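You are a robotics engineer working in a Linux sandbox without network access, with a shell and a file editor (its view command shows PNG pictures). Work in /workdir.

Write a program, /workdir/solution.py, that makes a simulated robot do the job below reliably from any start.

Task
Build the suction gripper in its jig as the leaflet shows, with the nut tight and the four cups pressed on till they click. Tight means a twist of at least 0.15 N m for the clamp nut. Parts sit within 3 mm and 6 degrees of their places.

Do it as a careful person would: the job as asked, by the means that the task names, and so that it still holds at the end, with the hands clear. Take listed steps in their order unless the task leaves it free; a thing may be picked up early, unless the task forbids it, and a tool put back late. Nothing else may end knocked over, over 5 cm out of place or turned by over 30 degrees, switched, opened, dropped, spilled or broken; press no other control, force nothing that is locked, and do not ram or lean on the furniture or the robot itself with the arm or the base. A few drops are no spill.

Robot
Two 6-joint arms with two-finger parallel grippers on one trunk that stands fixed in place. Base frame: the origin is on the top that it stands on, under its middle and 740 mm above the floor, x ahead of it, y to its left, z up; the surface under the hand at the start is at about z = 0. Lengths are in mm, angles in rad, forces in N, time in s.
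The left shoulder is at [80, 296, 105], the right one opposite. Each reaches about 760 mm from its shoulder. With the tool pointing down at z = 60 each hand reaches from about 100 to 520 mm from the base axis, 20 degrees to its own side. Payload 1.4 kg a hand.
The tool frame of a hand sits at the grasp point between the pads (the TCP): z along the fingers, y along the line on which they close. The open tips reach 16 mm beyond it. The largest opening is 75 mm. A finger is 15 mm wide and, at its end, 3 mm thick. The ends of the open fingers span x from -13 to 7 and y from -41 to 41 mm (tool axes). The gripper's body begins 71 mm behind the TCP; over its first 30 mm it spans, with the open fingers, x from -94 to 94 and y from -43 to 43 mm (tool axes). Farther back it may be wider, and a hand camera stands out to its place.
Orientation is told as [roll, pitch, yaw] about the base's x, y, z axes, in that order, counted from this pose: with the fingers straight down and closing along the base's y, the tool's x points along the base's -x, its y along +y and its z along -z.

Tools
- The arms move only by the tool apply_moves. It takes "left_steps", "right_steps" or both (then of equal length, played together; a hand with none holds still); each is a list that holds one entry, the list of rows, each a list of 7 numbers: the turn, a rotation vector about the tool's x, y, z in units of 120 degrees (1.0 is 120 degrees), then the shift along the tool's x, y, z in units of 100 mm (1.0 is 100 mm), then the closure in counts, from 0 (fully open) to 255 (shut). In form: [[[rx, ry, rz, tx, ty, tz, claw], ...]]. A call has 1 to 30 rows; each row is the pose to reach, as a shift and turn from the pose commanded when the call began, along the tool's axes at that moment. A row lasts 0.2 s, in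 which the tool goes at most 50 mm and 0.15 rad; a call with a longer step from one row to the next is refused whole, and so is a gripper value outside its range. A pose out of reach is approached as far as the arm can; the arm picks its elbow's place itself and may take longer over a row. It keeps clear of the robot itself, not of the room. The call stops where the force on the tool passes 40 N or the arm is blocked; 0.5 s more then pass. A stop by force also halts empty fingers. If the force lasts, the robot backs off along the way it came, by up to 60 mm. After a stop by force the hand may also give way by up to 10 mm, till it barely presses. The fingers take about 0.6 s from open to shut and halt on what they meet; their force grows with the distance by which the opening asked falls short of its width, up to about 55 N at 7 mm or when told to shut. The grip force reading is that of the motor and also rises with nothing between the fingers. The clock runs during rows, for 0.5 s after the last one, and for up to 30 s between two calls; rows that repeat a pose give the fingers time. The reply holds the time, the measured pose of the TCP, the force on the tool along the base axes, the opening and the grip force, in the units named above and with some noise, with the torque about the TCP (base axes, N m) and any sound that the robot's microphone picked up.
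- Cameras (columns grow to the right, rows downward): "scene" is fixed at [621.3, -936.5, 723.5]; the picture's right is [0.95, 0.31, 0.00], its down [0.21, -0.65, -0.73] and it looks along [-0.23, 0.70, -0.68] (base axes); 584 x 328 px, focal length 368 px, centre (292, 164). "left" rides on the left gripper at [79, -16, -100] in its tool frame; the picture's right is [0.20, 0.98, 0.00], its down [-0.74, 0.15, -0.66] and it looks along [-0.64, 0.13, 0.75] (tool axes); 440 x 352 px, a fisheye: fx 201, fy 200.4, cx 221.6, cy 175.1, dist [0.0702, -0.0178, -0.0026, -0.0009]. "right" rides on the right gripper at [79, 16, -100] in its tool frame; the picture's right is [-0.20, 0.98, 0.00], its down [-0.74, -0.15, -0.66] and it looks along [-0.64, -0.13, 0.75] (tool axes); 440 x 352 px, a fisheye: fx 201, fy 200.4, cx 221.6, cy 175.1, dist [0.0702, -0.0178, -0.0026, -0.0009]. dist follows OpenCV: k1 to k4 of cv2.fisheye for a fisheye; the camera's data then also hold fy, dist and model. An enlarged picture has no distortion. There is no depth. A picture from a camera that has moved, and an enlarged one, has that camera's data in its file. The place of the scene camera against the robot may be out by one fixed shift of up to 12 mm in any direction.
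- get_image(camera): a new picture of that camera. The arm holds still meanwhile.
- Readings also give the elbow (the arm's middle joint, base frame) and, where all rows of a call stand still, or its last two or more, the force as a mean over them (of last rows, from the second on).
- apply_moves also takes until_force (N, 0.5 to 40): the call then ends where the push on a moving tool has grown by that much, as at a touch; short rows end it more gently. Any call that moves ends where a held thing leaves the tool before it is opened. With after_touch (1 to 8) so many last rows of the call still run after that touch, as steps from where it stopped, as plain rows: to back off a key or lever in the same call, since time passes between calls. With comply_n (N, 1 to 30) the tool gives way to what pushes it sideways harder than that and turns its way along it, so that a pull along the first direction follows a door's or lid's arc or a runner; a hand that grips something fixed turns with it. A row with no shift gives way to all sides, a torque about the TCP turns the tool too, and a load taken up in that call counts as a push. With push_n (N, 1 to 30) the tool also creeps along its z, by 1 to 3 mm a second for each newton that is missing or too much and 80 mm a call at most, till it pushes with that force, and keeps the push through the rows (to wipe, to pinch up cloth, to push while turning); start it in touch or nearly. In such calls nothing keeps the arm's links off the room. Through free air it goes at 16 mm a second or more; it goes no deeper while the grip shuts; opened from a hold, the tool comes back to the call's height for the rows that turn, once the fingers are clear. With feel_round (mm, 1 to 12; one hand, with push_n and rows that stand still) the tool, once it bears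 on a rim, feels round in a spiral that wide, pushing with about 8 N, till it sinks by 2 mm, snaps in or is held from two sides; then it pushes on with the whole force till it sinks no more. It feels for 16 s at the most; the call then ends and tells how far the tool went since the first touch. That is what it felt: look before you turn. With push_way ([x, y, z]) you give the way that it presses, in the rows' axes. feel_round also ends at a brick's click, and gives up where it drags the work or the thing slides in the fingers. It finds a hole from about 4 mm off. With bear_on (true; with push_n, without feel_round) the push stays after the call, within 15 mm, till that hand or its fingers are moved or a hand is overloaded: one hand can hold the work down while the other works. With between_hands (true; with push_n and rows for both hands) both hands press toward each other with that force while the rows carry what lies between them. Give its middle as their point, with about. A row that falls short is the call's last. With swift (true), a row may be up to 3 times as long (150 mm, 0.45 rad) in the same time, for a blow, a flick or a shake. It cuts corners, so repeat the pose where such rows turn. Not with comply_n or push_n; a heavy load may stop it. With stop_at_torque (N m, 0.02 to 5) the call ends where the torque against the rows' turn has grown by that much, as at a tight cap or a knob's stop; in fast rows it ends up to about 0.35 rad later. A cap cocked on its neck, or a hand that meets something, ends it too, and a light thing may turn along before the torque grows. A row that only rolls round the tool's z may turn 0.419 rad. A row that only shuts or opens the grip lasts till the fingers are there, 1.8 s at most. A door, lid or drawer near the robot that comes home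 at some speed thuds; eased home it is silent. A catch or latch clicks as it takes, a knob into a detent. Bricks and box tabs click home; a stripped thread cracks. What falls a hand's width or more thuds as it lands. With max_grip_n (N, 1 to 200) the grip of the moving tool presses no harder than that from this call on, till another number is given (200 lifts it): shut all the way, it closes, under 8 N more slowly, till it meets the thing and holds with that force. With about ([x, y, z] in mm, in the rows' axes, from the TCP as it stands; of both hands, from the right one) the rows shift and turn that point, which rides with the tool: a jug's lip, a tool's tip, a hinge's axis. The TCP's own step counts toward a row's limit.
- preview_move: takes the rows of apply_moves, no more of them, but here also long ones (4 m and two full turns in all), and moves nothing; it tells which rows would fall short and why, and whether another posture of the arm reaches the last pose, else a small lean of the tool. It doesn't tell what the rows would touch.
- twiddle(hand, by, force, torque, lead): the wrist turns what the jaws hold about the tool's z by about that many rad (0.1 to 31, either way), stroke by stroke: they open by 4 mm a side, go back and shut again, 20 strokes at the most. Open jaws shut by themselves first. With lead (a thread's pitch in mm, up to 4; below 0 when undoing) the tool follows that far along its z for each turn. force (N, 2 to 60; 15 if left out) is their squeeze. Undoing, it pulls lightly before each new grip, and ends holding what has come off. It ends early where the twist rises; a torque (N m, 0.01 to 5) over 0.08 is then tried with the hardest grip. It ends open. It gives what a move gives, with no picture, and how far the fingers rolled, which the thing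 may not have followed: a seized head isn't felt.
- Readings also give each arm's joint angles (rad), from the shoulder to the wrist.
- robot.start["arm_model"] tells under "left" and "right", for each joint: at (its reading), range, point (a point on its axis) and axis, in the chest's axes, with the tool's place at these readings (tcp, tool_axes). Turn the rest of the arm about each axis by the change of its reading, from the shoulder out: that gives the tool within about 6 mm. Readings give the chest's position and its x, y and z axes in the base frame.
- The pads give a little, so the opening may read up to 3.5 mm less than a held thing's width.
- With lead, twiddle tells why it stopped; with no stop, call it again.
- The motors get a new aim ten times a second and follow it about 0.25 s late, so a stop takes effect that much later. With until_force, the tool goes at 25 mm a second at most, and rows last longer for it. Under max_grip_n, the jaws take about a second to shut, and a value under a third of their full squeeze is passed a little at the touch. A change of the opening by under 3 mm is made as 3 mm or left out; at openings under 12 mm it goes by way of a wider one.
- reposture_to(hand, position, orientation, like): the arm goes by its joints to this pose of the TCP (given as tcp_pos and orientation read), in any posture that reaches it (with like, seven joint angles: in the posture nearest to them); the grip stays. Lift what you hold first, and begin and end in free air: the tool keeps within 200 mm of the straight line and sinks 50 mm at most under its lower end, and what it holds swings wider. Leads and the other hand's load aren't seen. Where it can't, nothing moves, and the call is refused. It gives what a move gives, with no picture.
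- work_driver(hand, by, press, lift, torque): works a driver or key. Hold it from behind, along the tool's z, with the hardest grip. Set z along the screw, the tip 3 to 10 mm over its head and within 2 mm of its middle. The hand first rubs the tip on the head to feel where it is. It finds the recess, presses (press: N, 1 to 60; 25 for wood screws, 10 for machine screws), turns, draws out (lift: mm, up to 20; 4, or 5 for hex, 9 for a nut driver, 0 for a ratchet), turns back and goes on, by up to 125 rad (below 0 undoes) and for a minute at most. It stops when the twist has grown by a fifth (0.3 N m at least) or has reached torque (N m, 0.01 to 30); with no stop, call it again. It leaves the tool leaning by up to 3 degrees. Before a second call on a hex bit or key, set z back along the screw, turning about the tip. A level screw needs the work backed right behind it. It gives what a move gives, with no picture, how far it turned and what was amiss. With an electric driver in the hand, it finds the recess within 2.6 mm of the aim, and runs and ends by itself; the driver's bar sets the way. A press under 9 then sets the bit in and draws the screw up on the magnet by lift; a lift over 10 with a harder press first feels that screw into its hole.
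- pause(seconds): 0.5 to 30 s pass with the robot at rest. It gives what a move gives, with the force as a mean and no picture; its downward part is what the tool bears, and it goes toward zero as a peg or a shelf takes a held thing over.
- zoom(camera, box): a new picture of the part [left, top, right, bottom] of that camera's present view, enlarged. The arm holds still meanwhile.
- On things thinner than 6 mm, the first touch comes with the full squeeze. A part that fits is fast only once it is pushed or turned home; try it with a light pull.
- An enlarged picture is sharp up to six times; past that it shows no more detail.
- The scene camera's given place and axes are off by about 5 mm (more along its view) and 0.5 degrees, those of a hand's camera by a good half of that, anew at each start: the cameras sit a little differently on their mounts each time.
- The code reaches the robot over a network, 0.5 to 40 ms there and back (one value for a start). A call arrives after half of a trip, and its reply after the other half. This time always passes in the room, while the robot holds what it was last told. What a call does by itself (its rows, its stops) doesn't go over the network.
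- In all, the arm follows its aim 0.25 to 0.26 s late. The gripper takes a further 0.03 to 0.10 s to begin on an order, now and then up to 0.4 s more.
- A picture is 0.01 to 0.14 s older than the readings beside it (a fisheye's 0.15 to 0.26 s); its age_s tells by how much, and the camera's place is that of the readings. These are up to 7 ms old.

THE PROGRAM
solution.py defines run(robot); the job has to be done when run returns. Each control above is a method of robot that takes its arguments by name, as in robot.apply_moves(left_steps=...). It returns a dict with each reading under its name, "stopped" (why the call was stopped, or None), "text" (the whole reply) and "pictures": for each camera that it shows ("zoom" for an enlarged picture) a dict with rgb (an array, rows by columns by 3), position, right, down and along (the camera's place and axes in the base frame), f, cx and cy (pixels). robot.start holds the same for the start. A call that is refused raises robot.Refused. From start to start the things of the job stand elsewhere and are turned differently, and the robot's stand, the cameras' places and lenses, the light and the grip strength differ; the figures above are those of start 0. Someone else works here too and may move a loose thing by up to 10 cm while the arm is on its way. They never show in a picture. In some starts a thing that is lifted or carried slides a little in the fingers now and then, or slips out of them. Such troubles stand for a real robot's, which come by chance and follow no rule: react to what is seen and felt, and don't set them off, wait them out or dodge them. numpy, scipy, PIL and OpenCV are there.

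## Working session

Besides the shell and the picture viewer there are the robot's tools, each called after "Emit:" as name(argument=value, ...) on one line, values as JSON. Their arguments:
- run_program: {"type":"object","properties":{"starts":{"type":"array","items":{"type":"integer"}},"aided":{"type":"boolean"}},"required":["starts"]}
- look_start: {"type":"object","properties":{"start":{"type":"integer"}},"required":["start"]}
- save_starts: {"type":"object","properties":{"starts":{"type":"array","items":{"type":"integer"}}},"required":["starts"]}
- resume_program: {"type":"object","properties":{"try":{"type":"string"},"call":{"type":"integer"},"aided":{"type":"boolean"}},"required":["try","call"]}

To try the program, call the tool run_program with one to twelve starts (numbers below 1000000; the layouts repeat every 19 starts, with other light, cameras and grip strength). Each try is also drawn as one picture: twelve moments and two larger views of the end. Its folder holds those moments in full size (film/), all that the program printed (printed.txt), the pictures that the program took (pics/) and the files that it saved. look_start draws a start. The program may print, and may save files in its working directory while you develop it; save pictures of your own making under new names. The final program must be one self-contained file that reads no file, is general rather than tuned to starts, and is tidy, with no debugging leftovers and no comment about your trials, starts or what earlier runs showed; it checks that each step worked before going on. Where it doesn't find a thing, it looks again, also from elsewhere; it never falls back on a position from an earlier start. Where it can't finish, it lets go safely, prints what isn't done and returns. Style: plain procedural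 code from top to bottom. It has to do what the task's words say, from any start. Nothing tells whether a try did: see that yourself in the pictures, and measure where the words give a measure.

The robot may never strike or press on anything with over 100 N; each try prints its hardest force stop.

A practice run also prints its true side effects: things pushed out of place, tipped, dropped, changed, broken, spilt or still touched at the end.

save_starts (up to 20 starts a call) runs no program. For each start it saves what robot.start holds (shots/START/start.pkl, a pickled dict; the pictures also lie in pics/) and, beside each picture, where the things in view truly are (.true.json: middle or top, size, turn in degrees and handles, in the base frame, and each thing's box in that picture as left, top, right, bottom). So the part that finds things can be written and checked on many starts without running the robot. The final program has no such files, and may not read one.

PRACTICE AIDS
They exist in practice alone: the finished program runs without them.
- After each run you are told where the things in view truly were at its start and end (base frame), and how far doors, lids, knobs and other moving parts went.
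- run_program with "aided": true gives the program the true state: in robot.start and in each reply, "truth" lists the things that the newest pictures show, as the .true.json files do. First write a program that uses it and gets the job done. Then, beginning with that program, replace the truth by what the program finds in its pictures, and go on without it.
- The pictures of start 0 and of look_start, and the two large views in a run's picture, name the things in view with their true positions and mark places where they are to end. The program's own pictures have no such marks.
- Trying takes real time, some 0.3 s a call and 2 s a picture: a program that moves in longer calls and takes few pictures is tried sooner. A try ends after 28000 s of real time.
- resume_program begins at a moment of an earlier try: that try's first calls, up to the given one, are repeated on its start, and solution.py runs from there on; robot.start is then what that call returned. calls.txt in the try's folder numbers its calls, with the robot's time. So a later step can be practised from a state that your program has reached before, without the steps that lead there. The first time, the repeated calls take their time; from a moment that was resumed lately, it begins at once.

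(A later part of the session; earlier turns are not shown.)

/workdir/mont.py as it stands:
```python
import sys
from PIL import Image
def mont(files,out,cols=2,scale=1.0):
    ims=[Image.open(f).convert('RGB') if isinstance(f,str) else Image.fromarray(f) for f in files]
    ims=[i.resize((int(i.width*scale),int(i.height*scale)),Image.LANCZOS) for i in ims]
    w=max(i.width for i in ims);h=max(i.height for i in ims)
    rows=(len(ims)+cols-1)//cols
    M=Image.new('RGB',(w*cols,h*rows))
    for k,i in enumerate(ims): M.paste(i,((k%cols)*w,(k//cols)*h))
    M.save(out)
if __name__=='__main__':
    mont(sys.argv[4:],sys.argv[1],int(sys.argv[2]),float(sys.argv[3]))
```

View /tmp/a.png

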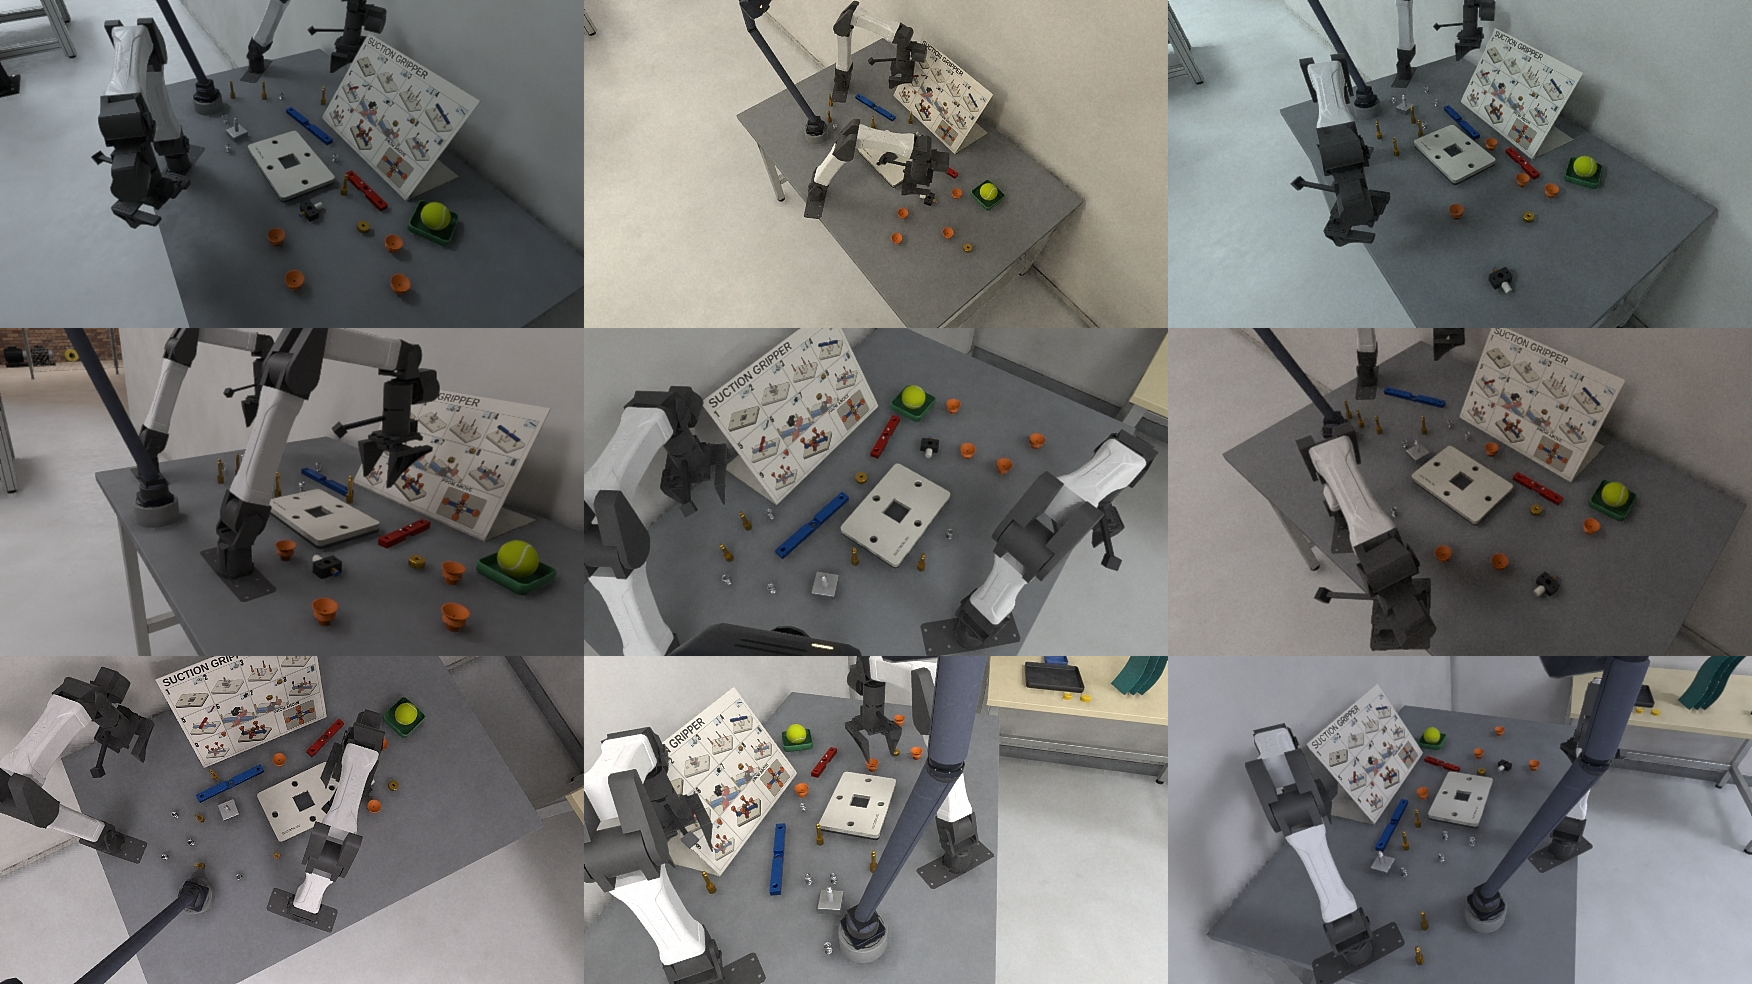

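View /tmp/b.png

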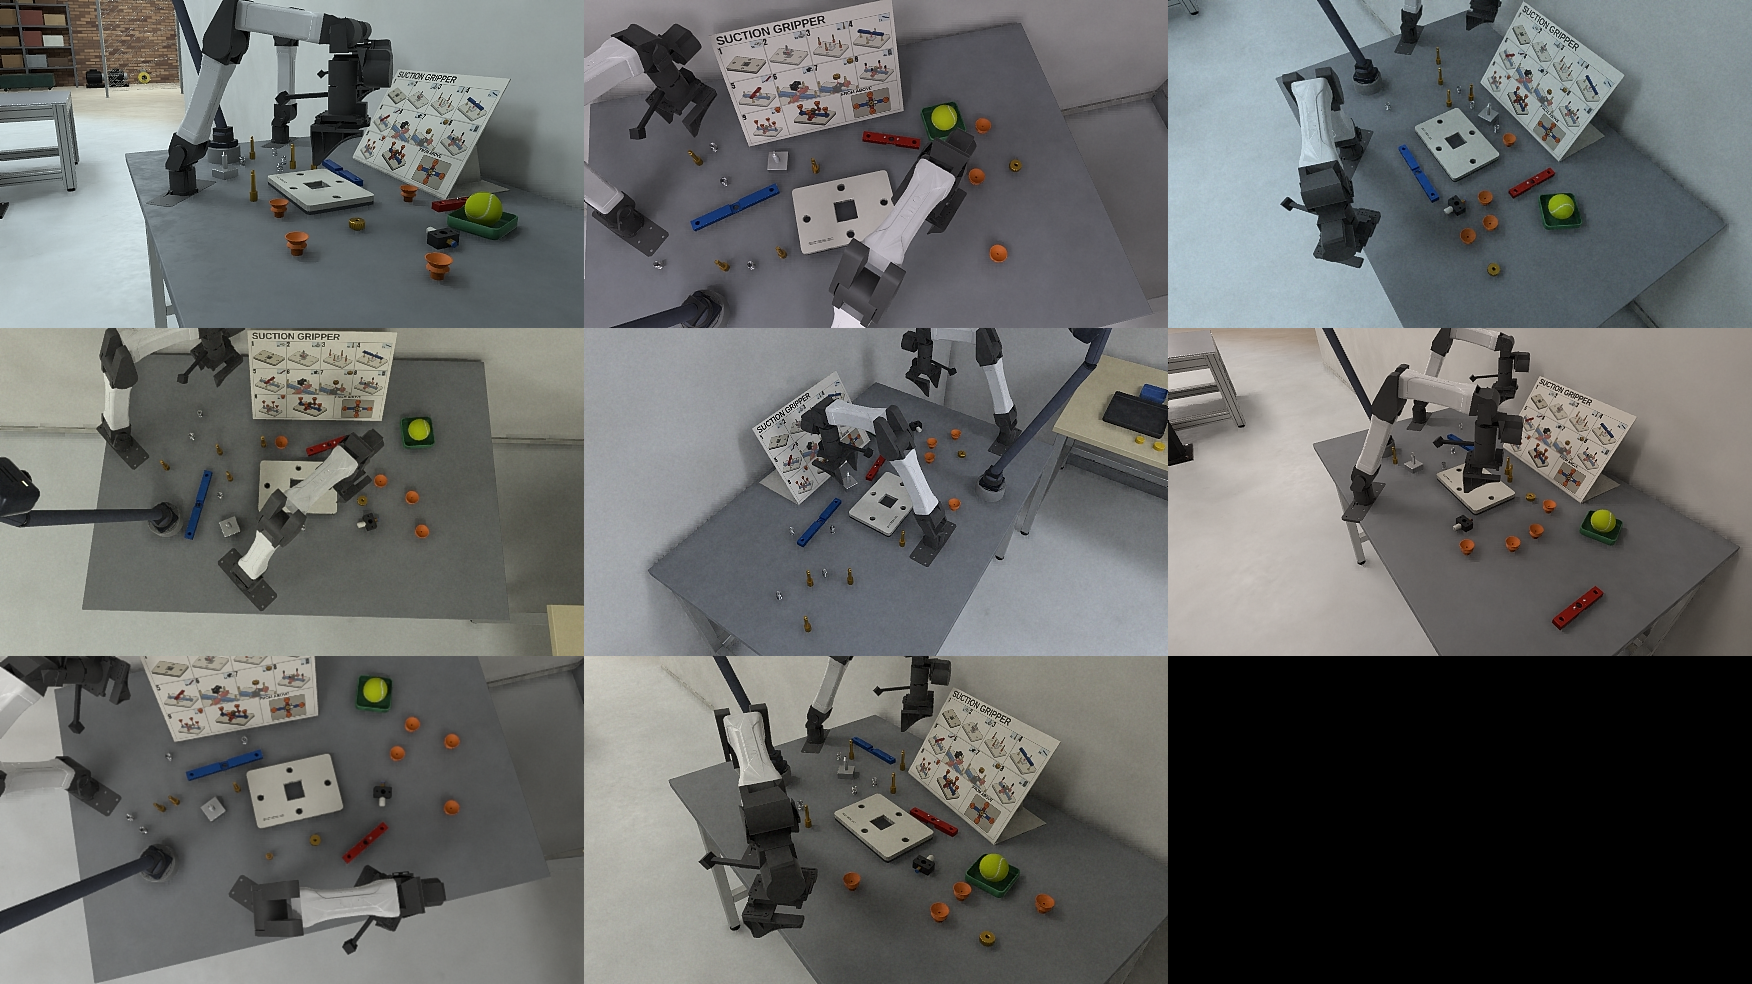

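```bash
cd /workdir; cat > solution.py <<'E'
import pickle, time, os, numpy as np
from scipy.spatial.transform import Rotation as Rot
R0=np.diag([-1.,1,-1])
def pose(r,h):
    return np.array(r[h+'_tcp_pos'],float), Rot.from_euler('xyz',r[h+'_orientation']).as_matrix()@R0
def run(robot):
    print(os.getcwd(), os.cpu_count())
    log=[]
    st=robot.start
    h='right'
    cmd=list(pose(st,h))
    def go(p,R,claw=0,**k):
        p=np.array(p,float)
        d=cmd[1].T@(p-cmd[0]); w=Rot.from_matrix(cmd[1].T@R).as_rotvec()
        n=int(max(np.linalg.norm(d)/30,np.linalg.norm(w)/0.1))+1
        rows=[[*(w*(i+1)/n/np.radians(120)),*(d*(i+1)/n/100),claw] for i in range(n)]
        t=time.time()
        r=robot.apply_moves(right_steps=[rows],**k)
        cmd[0]=p;cmd[1]=R
        q=pose(r,h)
        print('go',p,'err',(q[0]-p).round(1),np.degrees(Rot.from_matrix(q[1]@R.T).as_rotvec()).round(2),r[h+'_wrist_force'],'real',round(time.time()-t,2),r['t'],r['stopped'],list(r['pictures']))
        return r
    r=go([250,-400,150],R0); print(r['text'])
    r=go([350,-200,150],R0)
    t=time.time()
    a=robot.get_image(camera='right'); print(a['text'],time.time()-t, a.keys()); log.append(a)
    a=robot.zoom(camera='right',box=[120,50,320,210]); print(a['text'],time.time()-t,{k:(v if k!='rgb' else v.shape) for k,v in a['pictures']['zoom'].items()}); log.append(a)
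    a=robot.zoom(camera='right',box=[0,0,440,352]); print(a['text'],time.time()-t,{k:(v if k!='rgb' else v.shape) for k,v in a['pictures']['zoom'].items()}); log.append(a)
    a=robot.zoom(camera='right',box=[180,120,253,178]); print(a['text'],time.time()-t,{k:(v if k!='rgb' else v.shape) for k,v in a['pictures']['zoom'].items()}); log.append(a)
    a=robot.get_image(camera='scene')
    a=robot.zoom(camera='scene',box=[220,50,370,180])
    for i in range(8):
        r=go(cmd[0]+[1,0,0],R0)
    for i in range(8):
        r=go(cmd[0]+[-1,0,0],R0)
    for i in range(8):
        r=go(cmd[0]+[0,1,0],R0)
    for i in range(8):
        r=go(cmd[0]+[0,0,1],R0)
    for i in range(8):
        r=go(cmd[0]+[0,0,-1],R0)
    print(robot.pause(seconds=2)['text'])
    r=go([350,-200,80],R0,claw=200)
    a=robot.get_image(camera='right')
    a=robot.zoom(camera='scene',box=[220,70,370,200])
    r=go([400,-450,80],Rot.from_euler('z',-1.3).as_matrix()@R0,claw=100)
    a=robot.get_image(camera='right')
    a=robot.get_image(camera='scene')
    a=robot.zoom(camera='scene',box=[180,130,360,280])
    print(robot.preview_move(right_steps=[[[0,0,0,0,3,0,0]]])['text'])
    pickle.dump(log,open('log.pkl','wb'))
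E
```

```text
(no output)
```

Emit:
run_program(starts=[0], aided=true)

```text
start 0: the program ran to its end; ended at 40 s after 57 calls; force stops 0; side effects: none; picture: runs/003_start0/film.png
truly, at the start (base frame, mm): square hub middle [162.0, -117.0, 35.0], turned -34.0 degrees; long arm middle [363.0, -3.0, 8.0], turned -36.0 degrees; short arm middle [590.0, -234.0, 11.0], turned 49.0 degrees; vacuum ejector middle [471.0, -349.0, 11.0], turned 50.0 degrees; cup stem middle [56.0, 81.0, 36.0], turned -105.0 degrees; coil spring middle [485.0, -137.0, 12.0], turned 60.0 degrees; cup stem middle [537.0, -258.0, 36.0], turned 105.0 degrees; coil spring middle [167.0, -193.0, 12.0], turned -180.0 degrees; cup stem middle [377.0, 142.0, 36.0], turned -15.0 degrees; coil spring middle [94.0, -60.0, 12.0], turned -48.0 degrees; cup stem middle [166.0, 111.0, 36.0], turned -2.0 degrees; coil spring middle [224.0, 133.0, 12.0], turned 84.0 degrees; clamp nut middle [606.0, -361.0, 9.0], turned 109.0 degrees; suction cup middle [680.0, -397.0, 16.0], turned -111.0 degrees; suction cup middle [493.0, -555.0, 16.0], turned 179.0 degrees; suction cup middle [705.0, -495.0, 16.0], turned -164.0 degrees
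truly, at the end (base frame, mm): long arm middle [363.0, -3.0, 8.0], turned -36.0 degrees; short arm middle [590.0, -234.0, 11.0], turned 49.0 degrees; vacuum ejector middle [471.0, -349.0, 11.0], turned 50.0 degrees; cup stem middle [56.0, 81.0, 36.0], turned -105.0 degrees; coil spring middle [485.0, -137.0, 12.0], turned 60.0 degrees; cup stem middle [537.0, -258.0, 36.0], turned 105.0 degrees; coil spring middle [167.0, -193.0, 12.0], turned -180.0 degrees; cup stem middle [377.0, 142.0, 36.0], turned -15.0 degrees; cup stem middle [166.0, 111.0, 36.0], turned -2.0 degrees; coil spring middle [224.0, 133.0, 12.0], turned 84.0 degrees; clamp nut middle [606.0, -361.0, 9.0], turned 109.0 degrees; suction cup middle [680.0, -397.0, 16.0], turned -111.0 degrees; suction cup middle [493.0, -555.0, 16.0], turned 179.0 degrees; suction cup middle [705.0, -495.0, 16.0], turned -164.0 degrees; suction cup middle [419.0, -462.0, 16.0], turned -23.0 degrees; assembly jig middle [364.0, -202.0, 12.0], turned -45.0 degrees
1 23.3 None []
go [ 350. -192.  154.] err [ 1.7 -0.3 -2.7] [ 1.03 -0.11  0.12] [-1.1, -0.9, -2.0] real 0.31 24.0 None []
go [ 350. -192.  155.] err [ 0.1 -0.7 -3. ] [0.92 0.29 0.11] [-4.6, -2.4, -4.9] real 0.41 24.9 None []
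go [ 350. -192.  156.] err [ 0.  -0.7 -3.9] [0.92 0.29 0.11] [-4.9, -1.9, -4.6] real 0.45 25.7 None []
go [ 350. -192.  157.] err [-0.4 -0.8 -4.7] [0.8  0.4  0.11] [-4.9, -3.4, -3.4] real 0.33 26.4 None []
go [ 350. -192.  158.] err [-0.6 -0.5 -3.6] [0.92 0.29 0.11] [-4.5, -2.3, -4.6] real 0.32 27.1 None []
go [ 350. -192.  157.] err [-0.7 -0.5 -2.4] [0.92 0.29 0.11] [-4.7, -3.4, -4.2] real 0.31 27.8 None []
go [ 350. -192.  156.] err [-0.6 -0.4 -1.5] [0.92 0.29 0.11] [-3.0, -1.8, -2.5] real 0.31 28.5 None []
go [ 350. -192.  155.] err [-0.5 -0.3 -0.5] [0.92 0.29 0.11] [-1.3, -1.6, -1.8] real 0.31 29.2 None []
go [ 350. -192.  154.] err [-0.5 -0.3  0.5] [0.92 0.23 0.11] [-0.1, -1.0, -0.2] real 0.31 30.0 None []
go [ 350. -192.  153.] err [-0.5 -0.2  1.4] [0.92 0.23 0.11] [0.0, -1.6, 1.0] real 0.46 30.7 None []
go [ 350. -192.  152.] err [-0.5 -0.2  2.4] [0.92 0.23 0.11] [1.1, -1.1, 1.8] real 0.32 31.4 None []
go [ 350. -192.  151.] err [-0.5 -0.2  3.3] [0.92 0.23 0.11] [3.0, 0.0, 2.5] real 0.3 32.1 None []
go [ 350. -192.  150.] err [-0.6 -0.2  4.2] [0.92 0.29 0.17] [3.8, -0.5, 3.4] real 0.31 32.8 None []
t: 35.3
left_tcp_pos: [389.8, 218.5, 119.3]
left_orientation: [-0.023, 0.002, -0.007]
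left_wrist_force: [-0.8, -0.1, 0.5]
left_mean force: [-0.12, -0.06, -0.12]
left_ft_torque: [0.01, 0.02, -0.03]
left_finger_gap: 75.0
left_grasp_force: 0.1
left_joint angles: [0.206, 0.429, 0.0, 1.323, 1.386, 1.548, 0.199]
left_elbow: [187.1, 272.9, 345.1]
right_tcp_pos: [349.2, -192.1, 154.0]
right_orientation: [0.014, 0.005, 0.003]
right_wrist_force: [3.4, -0.1, 4.3]
right_mean force: [3.84, 0.19, 3.37]
right_ft_torque: [0.04, 0.1, 0.09]
right_finger_gap: 75.0
right_grasp_force: 0.1
right_joint angles: [0.305, 0.312, 0.0, 1.349, 1.482, 1.555, 0.302]
right_elbow: [156.2, -269.8, 356.1]
chest position: [-0.1, -0.0, 105.0]
chest axes: [[1.0, 0.0, 0.0], [0.0, 1.0, 0.0], [0.0, 0.0, 1.0]]
go [ 350. -200.   80.] err [-7.9  3.1  3. ] [ 0.23  1.89 -0.  ] [3.5, 2.1, 2.3] real 0.6 36.4 None []
go [ 400. -450.   80.] err [-0.3  1.4  2.2] [-0.6  -1.01  1.55] [-7.9, 4.3, -3.0] real 1.32 39.8 None []
right hand would fall short: row 1 (row 1: joint 4 at its end (1 is at the shoulder); short by 202.0 mm and 0.0 rad; no clear posture reaches the last pose from here)
```

```bash
cd /workdir; ls runs/002*  runs/002*/pics; cat runs/002*/printed.txt; head -20 runs/002*/calls.txt
```

```text
ls: cannot access 'runs/002*': No such file or directory
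ls: cannot access 'runs/002*/pics': No such file or directory
cat: 'runs/002*/printed.txt': No such file or directory
head: cannot open 'runs/002*/calls.txt' for reading: No such file or directory
```

```bash
cd /workdir; ls runs/003*  runs/003*/pics; head -80 runs/003*/printed.txt; head -8 runs/003*/calls.txt; python3 mont.py /tmp/a.png 3 1.0 runs/003*/pics/0[01][1-9]*.png runs/003*/pics/010*.png
```

```text
runs/003_start0:
calls.txt
film
film.png
log.pkl
pics
printed.txt
solution.py

runs/003_start0/pics:
000_left.json
000_left.png
000_right.json
000_right.png
000_scene.json
000_scene.png
003_right.json
003_right.png
004_zoom.json
004_zoom.png
005_zoom.json
005_zoom.png
006_zoom.json
006_zoom.png
007_scene.json
007_scene.png
008_zoom.json
008_zoom.png
057_right.json
057_right.png
058_zoom.json
058_zoom.png
060_right.json
060_right.png
061_scene.json
061_scene.png
062_zoom.json
062_zoom.png
/workdir/runs/003_start0 2
go [ 250. -400.  150.] err [-1.6 -3.3 -8.4] [0.67 1.1  1.48] [0.0, -0.7, -3.9] real 0.77 1.8 None []
t: 1.8
left_tcp_pos: [389.8, 218.6, 119.3]
left_orientation: [-0.023, 0.002, -0.007]
left_wrist_force: [-0.1, 0.6, -0.2]
left_ft_torque: [-0.04, 0.0, 0.0]
left_finger_gap: 75.0
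left_grasp_force: 0.1
left_joint angles: [0.206, 0.429, 0.0, 1.325, 1.386, 1.548, 0.199]
left_elbow: [187.1, 272.9, 345.1]
right_tcp_pos: [248.4, -403.3, 141.6]
right_orientation: [0.012, 0.019, 0.026]
right_wrist_force: [0.0, -0.7, -3.9]
right_ft_torque: [-0.08, -0.08, 0.09]
right_finger_gap: 75.0
right_grasp_force: 0.0
right_joint angles: [-0.415, -0.049, 0.0, 1.812, 1.401, 1.569, -0.442]
right_elbow: [67.0, -303.0, 368.9]
right joints allow a turn about the tool's z of: [2.618, -1.745]
chest position: [-0.1, -0.0, 105.0]
chest axes: [[1.0, 0.0, 0.0], [0.0, 1.0, 0.0], [0.0, 0.0, 1.0]]
go [ 350. -200.  150.] err [-0.9 -0.4 -2.2] [ 1.21 -0.79  0.98] [-6.9, -3.4, -4.6] real 0.88 3.9 None []
taken 0.6311061382293701 dict_keys(['stopped', 'text', 'taken', 'truth', 'pictures'])
1.81 times; it has an f, cx and cy of its own 1.096083164215088 {'position': array([ 268.9, -186.8,  247.5]), 'right': array([0.1872, 0.9821, 0.023 ]), 'down': array([ 0.7324, -0.1551,  0.663 ]), 'along': array([ 0.6546, -0.1073, -0.7483]), 'f': 363.0, 'cx': 223.9, 'cy': 324.1, 'age_s': 0.19, 'rgb': (440, 440, 3)}
0.51 times; it has an f, cx and cy of its own 1.5202724933624268 {'position': array([ 268.9, -186.7,  247.5]), 'right': array([0.1879, 0.9819, 0.0228]), 'down': array([ 0.7325, -0.1556,  0.6628]), 'along': array([ 0.6543, -0.1078, -0.7485]), 'f': 102.6, 'cx': 219.8, 'cy': 219.8, 'age_s': 0.2, 'rgb': (440, 440, 3)}
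5.85 times; it has an f, cx and cy of its own 1.9298148155212402 {'position': array([ 268.6, -186.6,  247.6]), 'right': array([0.1899, 0.9816, 0.0226]), 'down': array([ 0.7328, -0.157 ,  0.6621]), 'along': array([ 0.6535, -0.1091, -0.7491]), 'f': 1176.3, 'cx': 251.4, 'cy': 378.2, 'age_s': 0.197, 'rgb': (440, 440, 3)}
go [ 351. -200.  150.] err [-2.7 -0.1 -1.1] [ 1.09 -0.51  0.18] [-8.4, -2.9, -4.0] real 0.33 4.7 None []
go [ 352. -200.  150.] err [-3.1  0.5 -0.6] [ 1.09 -0.51  0.18] [-7.3, -2.4, -3.9] real 0.31 5.4 None []
go [ 353. -200.  150.] err [-1.5  0.8  0.1] [ 1.2  -0.63  0.18] [-7.7, -2.3, -4.3] real 0.32 6.2 None []
go [ 354. -200.  150.] err [-1.9  1.1  0. ] [ 1.09 -0.51  0.18] [-7.8, -2.3, -5.7] real 0.32 6.9 None []
go [ 355. -200.  150.] err [-2.3  1.3  0. ] [ 1.09 -0.51  0.18] [-7.6, -2.3, -5.0] real 0.3 7.6 None []
go [ 356. -200.  150.] err [-2.   1.4  0.6] [ 1.09 -0.63  0.18] [-8.7, -3.0, -4.2] real 0.32 8.3 None []
go [ 357. -200.  150.] err [-2.4  1.2  0.3] [ 1.09 -0.51  0.12] [-8.5, -2.1, -4.6] real 0.32 9.0 None []
go [ 358. -200.  150.] err [-1.8  1.2  1.1] [ 1.09 -0.63  0.01] [-8.2, -1.9, -5.1] real 0.46 9.7 None []
go [ 357. -200.  150.] err [-1.   1.5  1.2] [ 1.09 -0.51  0.12] [-9.0, -2.4, -4.6] real 0.31 10.4 None []
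go [ 356. -200.  150.] err [0.  1.7 1.2] [ 1.09 -0.63  0.12] [-7.3, -0.6, -3.0] real 0.31 11.2 None []
go [ 355. -200.  150.] err [0.3 2.  1.1] [ 1.09 -0.63  0.18] [-2.7, -0.9, 0.0] real 0.33 11.9 None []
go [ 354. -200.  150.] err [1.3 2.1 1.1] [ 1.09 -0.63  0.18] [-0.7, -0.7, -0.8] real 0.32 12.6 None []
go [ 353. -200.  150.] err [2.2 2.1 1.1] [ 1.09 -0.63  0.18] [-0.2, -1.4, -0.3] real 0.31 13.3 None []
go [ 352. -200.  150.] err [3.3 1.8 1. ] [ 1.09 -0.63  0.18] [1.5, 0.5, 1.0] real 0.31 14.0 None []
go [ 351. -200.  150.] err [4.1 2.  1. ] [ 1.09 -0.63  0.18] [3.7, 1.3, 1.2] real 0.43 14.7 None []
go [ 350. -200.  150.] err [5.  2.  0.9] [ 1.09 -0.63  0.18] [4.3, 0.5, 3.4] real 0.31 15.4 None []
go [ 350. -199.  150.] err [4.9 1.  0.8] [ 1.09 -0.63  0.18] [4.8, 1.0, 2.6] real 0.3 16.2 None []
go [ 350. -198.  150.] err [4.8 0.4 0.8] [ 1.09 -0.63  0.06] [3.4, -0.7, 2.8] real 0.32 16.9 None []
go [ 350. -197.  150.] err [ 5.  -0.3  0.8] [ 1.09 -0.52  0.  ] [3.3, -0.2, 2.1] real 0.31 17.6 None []
go [ 350. -196.  150.] err [ 4.6 -0.1  0.7] [ 1.09 -0.51  0.12] [3.1, -1.4, 0.6] real 0.34 18.3 None []
go [ 350. -195.  150.] err [4.3 0.3 0.5] [ 1.09 -0.51  0.12] [2.6, -0.1, 2.0] real 0.31 19.0 None []
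go [ 350. -194.  150.] err [ 4.2 -0.5  0.5] [ 1.09 -0.52  0.  ] [2.3, -1.6, 2.2] real 0.43 19.7 None []
go [ 350. -193.  150.] err [ 3.6 -0.1  0.6] [ 1.09 -0.51  0.12] [1.4, -0.1, 0.8] real 0.32 20.5 None []
go [ 350. -192.  150.] err [ 3.4 -0.5  0.6] [ 1.09 -0.51  0.12] [2.4, -1.0, 1.7] real 0.31 21.2 None []
go [ 350. -192.  151.] err [ 3.1 -0.2 -0.2] [ 1.09 -0.4   0.12] [-0.3, -1.8, -1.5] real 0.3 21.9 None []
go [ 350. -192.  152.] err [ 2.2 -0.3 -0.9] [ 1.03 -0.17  0.12] [-3.5, -2.5, -3.2] real 0.3 22.6 None []
go [ 350. -192.  153.] err [ 1.8 -0.3 -1.8] [ 1.03 -0.17  0.12] [-2.2, -2.5, -1.9] real 0.31 23.3 None []
go [ 350. -192.  154.] err [ 1.7 -0.3 -2.7] [ 1.03 -0.11  0.12] [-1.1, -0.9, -2.0] real 0.31 24.0 None []
go [ 350. -192.  155.] err [ 0.1 -0.7 -3. ] [0.92 0.29 0.11] [-4.6, -2.4, -4.9] real 0.41 24.9 None []
go [ 350. -192.  156.] err [ 0.  -0.7 -3.9] [0.92 0.29 0.11] [-4.9, -1.9, -4.6] real 0.45 25.7 None []
go [ 350. -192.  157.] err [-0.4 -0.8 -4.7] [0.8  0.4  0.11] [-4.9, -3.4, -3.4] real 0.33 26.4 None []
go [ 350. -192.  158.] err [-0.6 -0.5 -3.6] [0.92 0.29 0.11] [-4.5, -2.3, -4.6] real 0.32 27.1 None []
go [ 350. -192.  157.] err [-0.7 -0.5 -2.4] [0.92 0.29 0.11] [-4.7, -3.4, -4.2] real 0.31 27.8 None []
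go [ 350. -192.  156.] err [-0.6 -0.4 -1.5] [0.92 0.29 0.11] [-3.0, -1.8, -2.5] real 0.31 28.5 None []
go [ 350. -192.  155.] err [-0.5 -0.3 -0.5] [0.92 0.29 0.11] [-1.3, -1.6, -1.8] real 0.31 29.2 None []
go [ 350. -192.  154.] err [-0.5 -0.3  0.5] [0.92 0.23 0.11] [-0.1, -1.0, -0.2] real 0.31 30.0 None []
go [ 350. -192.  153.] err [-0.5 -0.2  1.4] [0.92 0.23 0.11] [0.0, -1.6, 1.0] real 0.46 30.7 None []
go [ 350. -192.  152.] err [-0.5 -0.2  2.4] [0.92 0.23 0.11] [1.1, -1.1, 1.8] real 0.32 31.4 None []
go [ 350. -192.  151.] err [-0.5 -0.2  3.3] [0.92 0.23 0.11] [3.0, 0.0, 2.5] real 0.3 32.1 None []
go [ 350. -192.  150.] err [-0.6 -0.2  4.2] [0.92 0.29 0.17] [3.8, -0.5, 3.4] real 0.31 32.8 None []
t: 35.3
left_tcp_pos: [389.8, 218.5, 119.3]
left_orientation: [-0.023, 0.002, -0.007]
left_wrist_force: [-0.8, -0.1, 0.5]
left_mean force: [-0.12, -0.06, -0.12]
left_ft_torque: [0.01, 0.02, -0.03]
left_finger_gap: 75.0
left_grasp_force: 0.1
left_joint angles: [0.206, 0.429, 0.0, 1.323, 1.386, 1.548, 0.199]
left_elbow: [187.1, 272.9, 345.1]
right_tcp_pos: [349.2, -192.1, 154.0]
right_orientation: [0.014, 0.005, 0.003]
right_wrist_force: [3.4, -0.1, 4.3]
1 1.8 s apply_moves
2 3.9 s apply_moves
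3 3.9 s get_image
4 3.9 s zoom
5 3.9 s zoom
6 4.0 s zoom
7 4.0 s get_image
8 4.0 s zoomTraceback (most recent call last):
  File "/workdir/mont.py", line 12, in <module>
    mont(sys.argv[4:],sys.argv[1],int(sys.argv[2]),float(sys.argv[3]))
    ~~~~^^^^^^^^^^^^^^^^^^^^^^^^^^^^^^^^^^^^^^^^^^^^^^^^^^^^^^^^^^^^^^
  File "/workdir/mont.py", line 4, in mont
    ims=[Image.open(f).convert('RGB') if isinstance(f,str) else Image.fromarray(f) for f in files]
         ~~~~~~~~~~^^^
    fp = builtins.open(filename, "rb")
FileNotFoundError: [Errno 2] No such file or directory: 'runs/003*/pics/010*.png'
```

View /tmp/a.png

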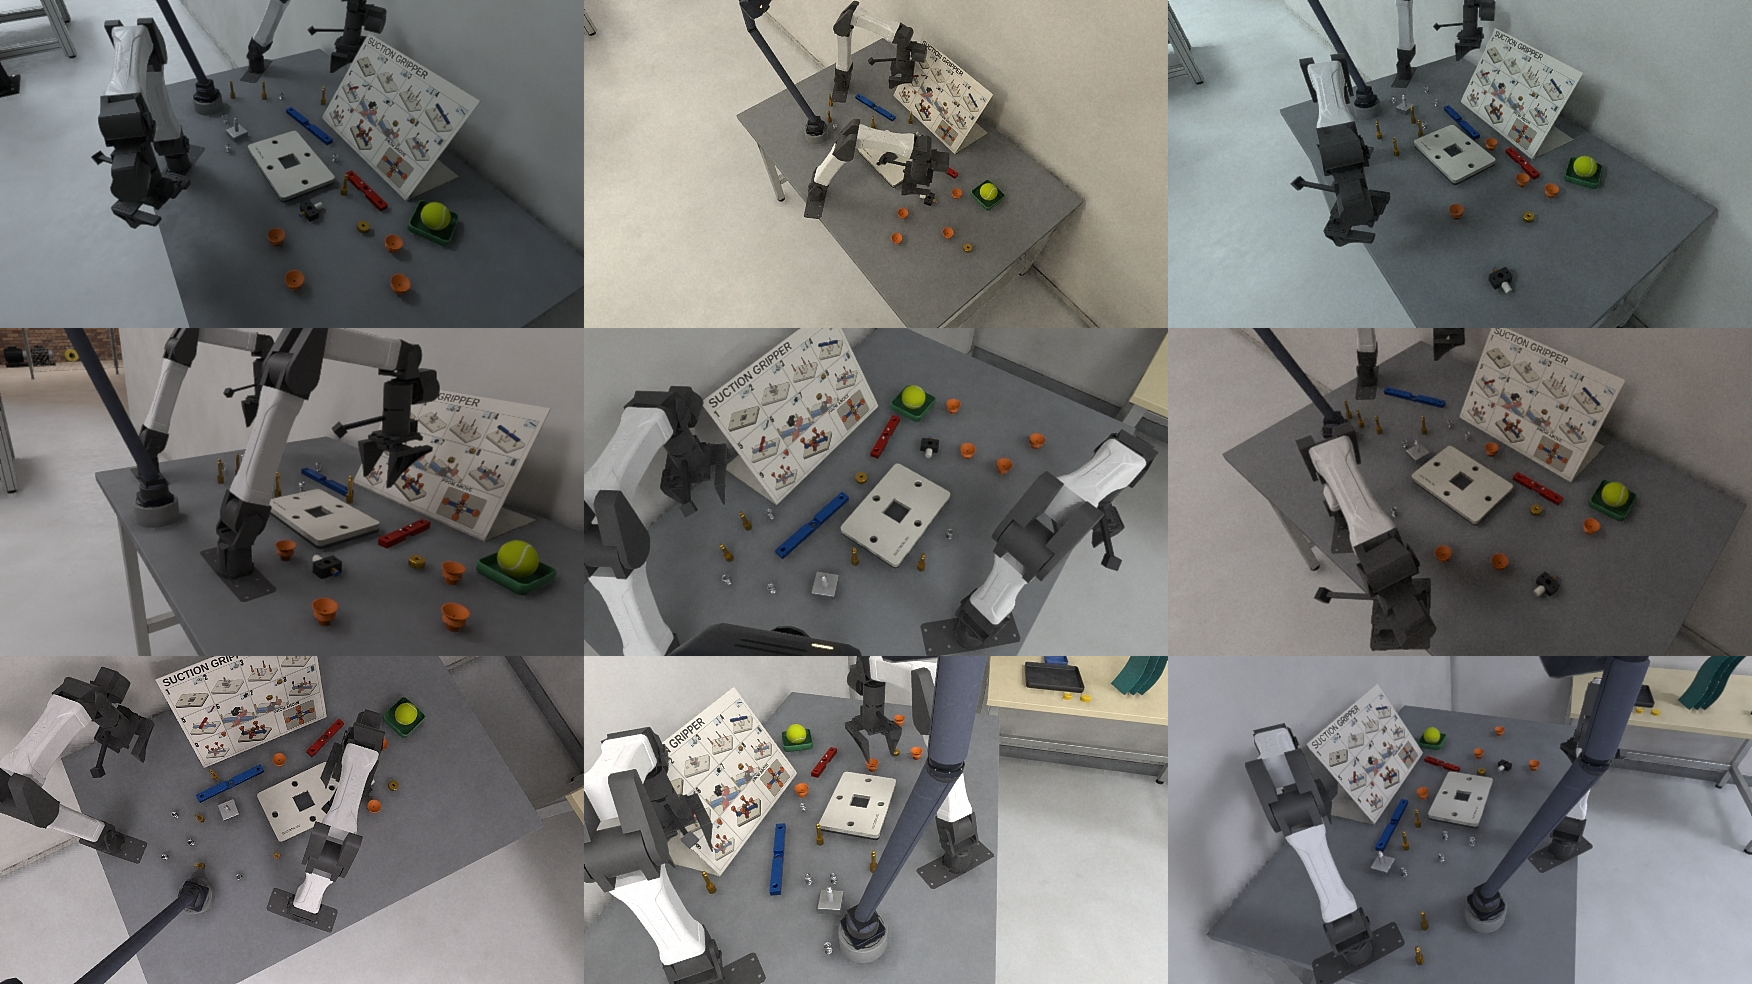

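```bash
cd /workdir; P=runs/003_start0/pics; python3 mont.py /tmp/a.png 3 1.0 $P/003*.png $P/004*.png $P/006*.png $P/057*.png $P/060*.png $P/005*.png; python3 mont.py /tmp/b.png 2 1.3 $P/007*.png $P/008*.png $P/058*.png $P/062*.png
```

```text
(no output)
```

View /tmp/a.png

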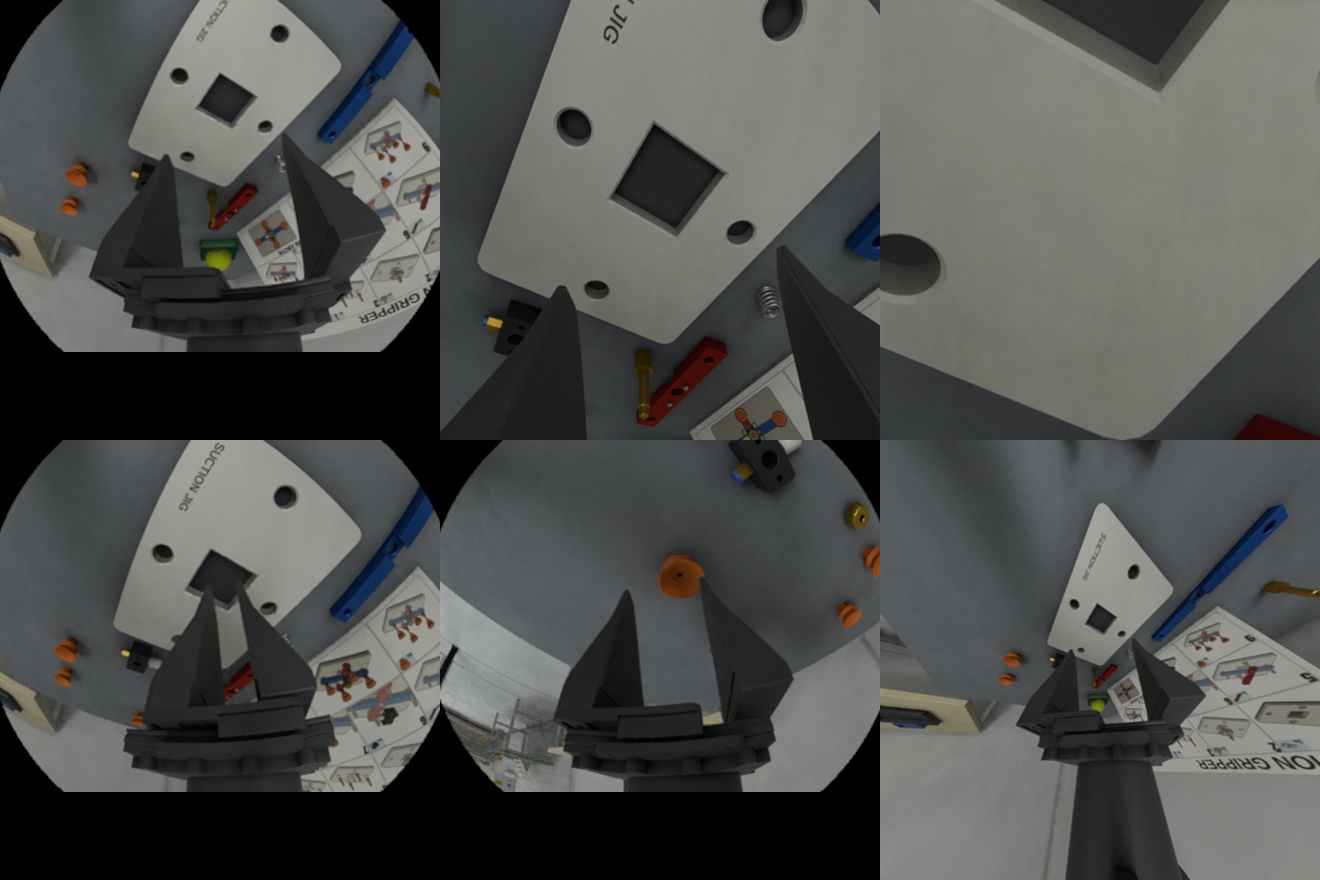

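View /tmp/b.png

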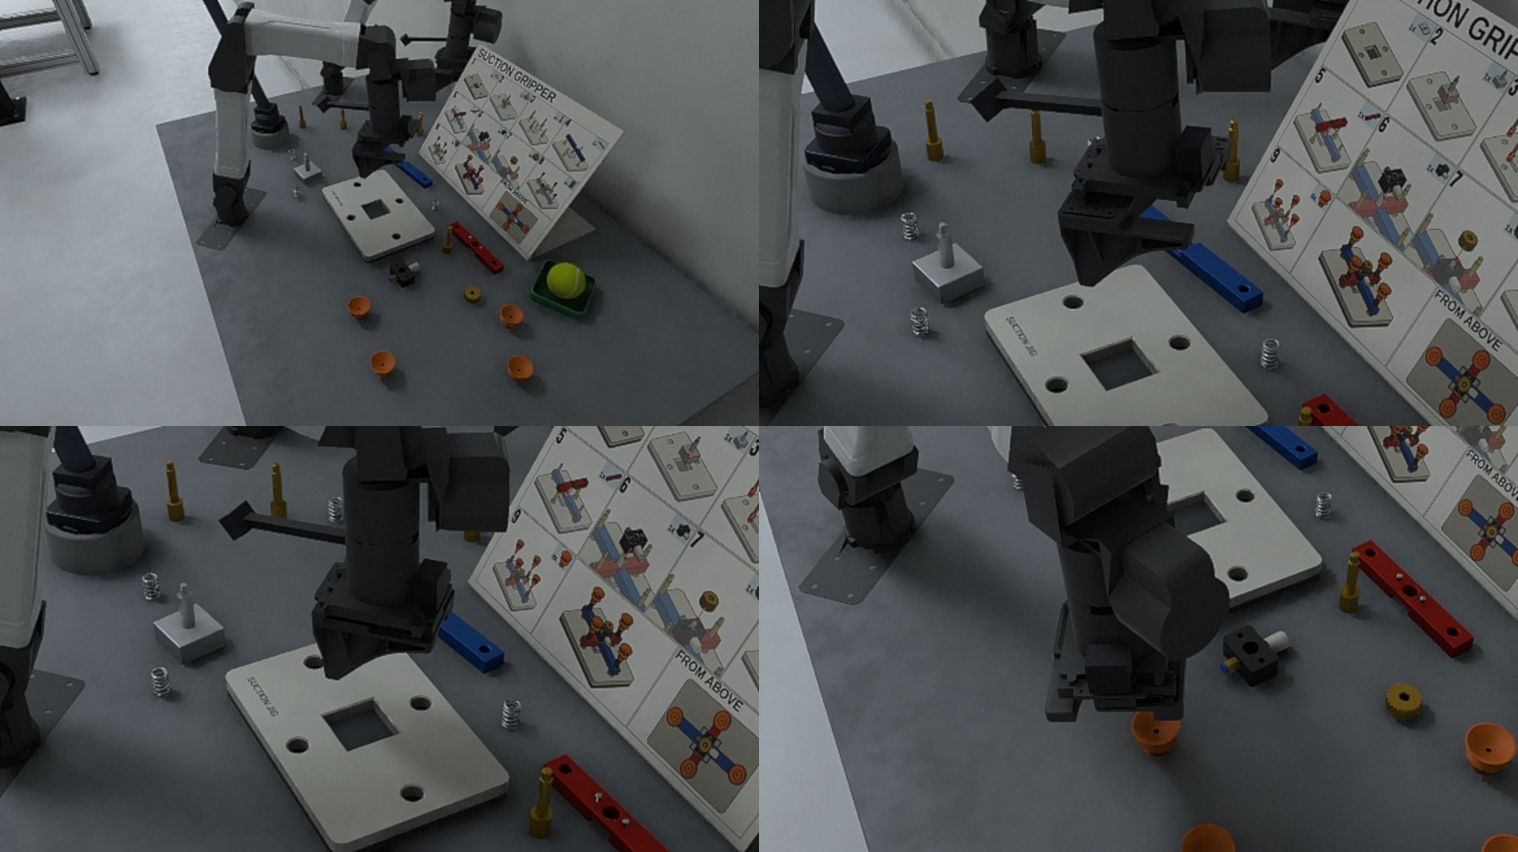

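```bash
mkdir -p /workdir/src /workdir/dev; cd /workdir; cat > dev/kin0.py <<'E'
import pickle,numpy as np
from scipy.spatial.transform import Rotation as Rot
from scipy.optimize import least_squares
R0=np.diag([-1.,1,-1])
def Rx(a): return Rot.from_rotvec([a,0,0]).as_matrix()
def Ry(a): return Rot.from_rotvec([0,a,0]).as_matrix()
def Rz(a): return Rot.from_rotvec([0,0,a]).as_matrix()
def fk(h,q,P):
    s=1 if h=='right' else -1
    R=Rz(s*q[0]); p=np.array([60,-300*s,105.])+R@[P[0],0,0]
    R=R@Ry(q[1]); p=p+R@[0,0,P[1]]
    R=R@Ry(q[3]); p=p+R@[-60,0,P[2]]
    R=R@Ry(q[4]); p=p+R@[0,0,P[3]]
    R=R@Rx(s*(q[5]-np.pi/2))@Rz(s*q[6]); p=p+R@[P[4],P[6],P[5]]
    return p,R
D=[]
import glob
for f in glob.glob('shots/*/start.pkl'):
    st=pickle.load(open(f,'rb'))
    for h in ['left','right']:
        m=st['arm_model'][h]
        D.append((h,m['at'],np.array(m['tcp'])+[0,0,105],np.array(m['tool_axes']).T,m))
def res(P): return np.concatenate([fk(h,q,P)[0]-p for h,q,p,R,m in D])
r=least_squares(res,[20,264,245,74,44,165,0]); print(r.x,np.abs(r.fun).max())
for h,q,p,R,m in D[:6]:
    print(h,np.degrees(Rot.from_matrix(fk(h,q,r.x)[1].T@R).as_rotvec()), m['point'][0], m['range'][0])
    P=np.array(m['point']);A=np.array(m['axis'])
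    print((P[5]-P[4])@np.cross(A[4],A[5]))
E
python3 dev/kin0.py
```

```text
[1.99292327e+01 2.64013213e+02 2.45074990e+02 7.40661535e+01
 4.40059695e+01 1.66192410e+02 5.78960577e-03] 0.07444665452982235
left [ 0.001341    0.00065835 -0.0038417 ] [60.0, 300.0, -40.9] [-2.58309, 3.01942]
73.977404496
right [-0.00633907  0.00649943  0.00291632] [60.0, -300.0, -40.9] [-2.58309, 3.01942]
-73.941831166
left [-0.00178955 -0.00353764  0.00196315] [60.0, 300.0, -40.9] [-2.58309, 3.01942]
73.96448874999997
right [-0.00118529  0.00305139  0.00463491] [60.0, -300.0, -40.9] [-2.58309, 3.01942]
-73.97958198500002
left [-0.00389842  0.00617646  0.00152705] [60.0, 300.0, -40.9] [-2.58309, 3.01942]
73.98322904900003
right [-0.00065572 -0.00050053 -0.003395  ] [60.0, -300.0, -40.9] [-2.58309, 3.01942]
-74.00430628000001
```

```bash
cd /workdir; cat > dev/k1.py <<'E'
import pickle, time, numpy as np
from scipy.spatial.transform import Rotation as Rot
DOWN=np.diag([-1.,1,-1])
def rot(v): return Rot.from_rotvec(v).as_matrix()
def rotvec(R): return Rot.from_matrix(R).as_rotvec()
def Rx(a): return rot([a,0,0])
def Ry(a): return rot([0,a,0])
def Rz(a): return rot([0,0,a])
BASE={'left':np.array([60,300,105.]),'right':np.array([60,-300,105.])}
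def fk(h,q):
    R=Rz(q[0]); p=BASE[h]+R@[20,0,0]
    R=R@Ry(q[1]); p=p+R@[0,0,264]
    R=R@Ry(q[2]); p=p+R@[-60,0,245]
    R=R@Ry(q[3]); p=p+R@[0,0,74]
    R=R@Rx(q[4])@Rz(q[5]); p=p+R@[44,0,166.2]
    return p,R
def ik(h,p,R):
    W=p-R@[44,0,166.2]-BASE[h]
    az=np.arctan2(W[1],W[0]); M=Rz(-az)@R
    a=-np.arcsin(M[1,2]); ph=np.arctan2(M[0,2],M[2,2])%(2*np.pi); c=np.arctan2(M[1,0],M[1,1])
    r=np.hypot(W[0],W[1])-20-74*np.sin(ph); z=W[2]-74*np.cos(ph)
    L1,L2=264,np.hypot(60,245)
    e=np.arccos((r*r+z*z-L1*L1-L2*L2)/(2*L1*L2))
    q2=np.arctan2(r,z)-np.arctan2(L2*np.sin(e),L1+L2*np.cos(e)); q4=e+np.arctan2(60,245)
    return np.array([az,q2,q4,ph-q2-q4,a,c])
def pose(r,h):
    return np.array(r[h+'_tcp_pos'],float), Rot.from_euler('xyz',r[h+'_orientation']).as_matrix()@DOWN
def joints(r,h):
    q=r[h+'_joint angles']; s=1 if h=='right' else -1
    return np.array([s*q[0],q[1],q[3],q[4],s*(q[5]-np.pi/2),s*q[6]])
E
cat dev/k1.py > solution.py; cat >> solution.py <<'E'
def run(robot):
    log=[]
    st=robot.start
    h='right'
    cmd=list(pose(st,h))
    def go(p,R,claw=0,hold=1,tag='',**k):
        p=np.array(p,float)
        d=cmd[1].T@(p-cmd[0]); w=rotvec(cmd[1].T@R)
        n=int(max(np.linalg.norm(d)/30,np.linalg.norm(w)/0.1))+1
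        rows=[[*(w*min(1,(i+1)/n)/np.radians(120)),*(d*min(1,(i+1)/n)/100),claw] for i in range(n+hold)]
        r=robot.apply_moves(right_steps=[rows],**k)
        cmd[0]=p;cmd[1]=R
        r.pop('truth',0)
        log.append(dict(tag=tag,cmd=(p,R),r=r,pics=[]))
        return r
    def pics(n=1):
        for b in [[100,0,340,200]][:n]:
            log[-1]['pics'].append(robot.zoom(camera=h,box=b)['pictures']['zoom'])
    def full():
        log[-1]['pics'].append(robot.get_image(camera=h)['pictures'][h])
    go([250,-400,150],DOWN)
    P,R=np.array([365,-200,130.]),Rz(0.3)@DOWN
    go(P,R,hold=4)
    r=robot.reposture_to(hand=h,position=list(P),orientation=[0,0,0.3]); print(r['text'])
    log.append(dict(tag='rep',cmd=(P,R),r=r,pics=[]))
    q0=ik(h,P,R)
    for j in range(6):
        s=[1,1,1,2,2,3][j]
        for d in [0.05,0.055,0.04,0.03,0.02,0.01,0,-0.05,-0.055,-0.04,-0.03,-0.02,-0.01,0]:
            q=q0.copy(); q[j]+=d*s
            go(*fk(h,q),hold=4,tag=f'j{j}'); pics()
    rng=np.random.default_rng(0)
    n=0
    while n<50:
        yaw=rng.uniform(-1.5,2.0); tilt=rng.uniform(-0.3,0.6)
        p=np.array([364,-202,0])+[rng.uniform(-90,40),rng.uniform(-90,40),rng.uniform(90,200)]
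        R=Rz(yaw)@Ry(-tilt)@Rx(rng.uniform(-.2,.2))@DOWN
        q=ik(h,p,R)
        if not np.all(np.abs(q)[[3,4,5]]<[1.45,1.4,1.9]) : continue
        cam=p+R@[79,16,-100]
        if cam[2]<120: continue
        go([p[0],p[1],max(p[2],150)],R)
        go(p,R,hold=5,tag='rand'); pics(); full(); n+=1
    pickle.dump(log,open('log.pkl','wb'))
E
```

```text
(no output)
```

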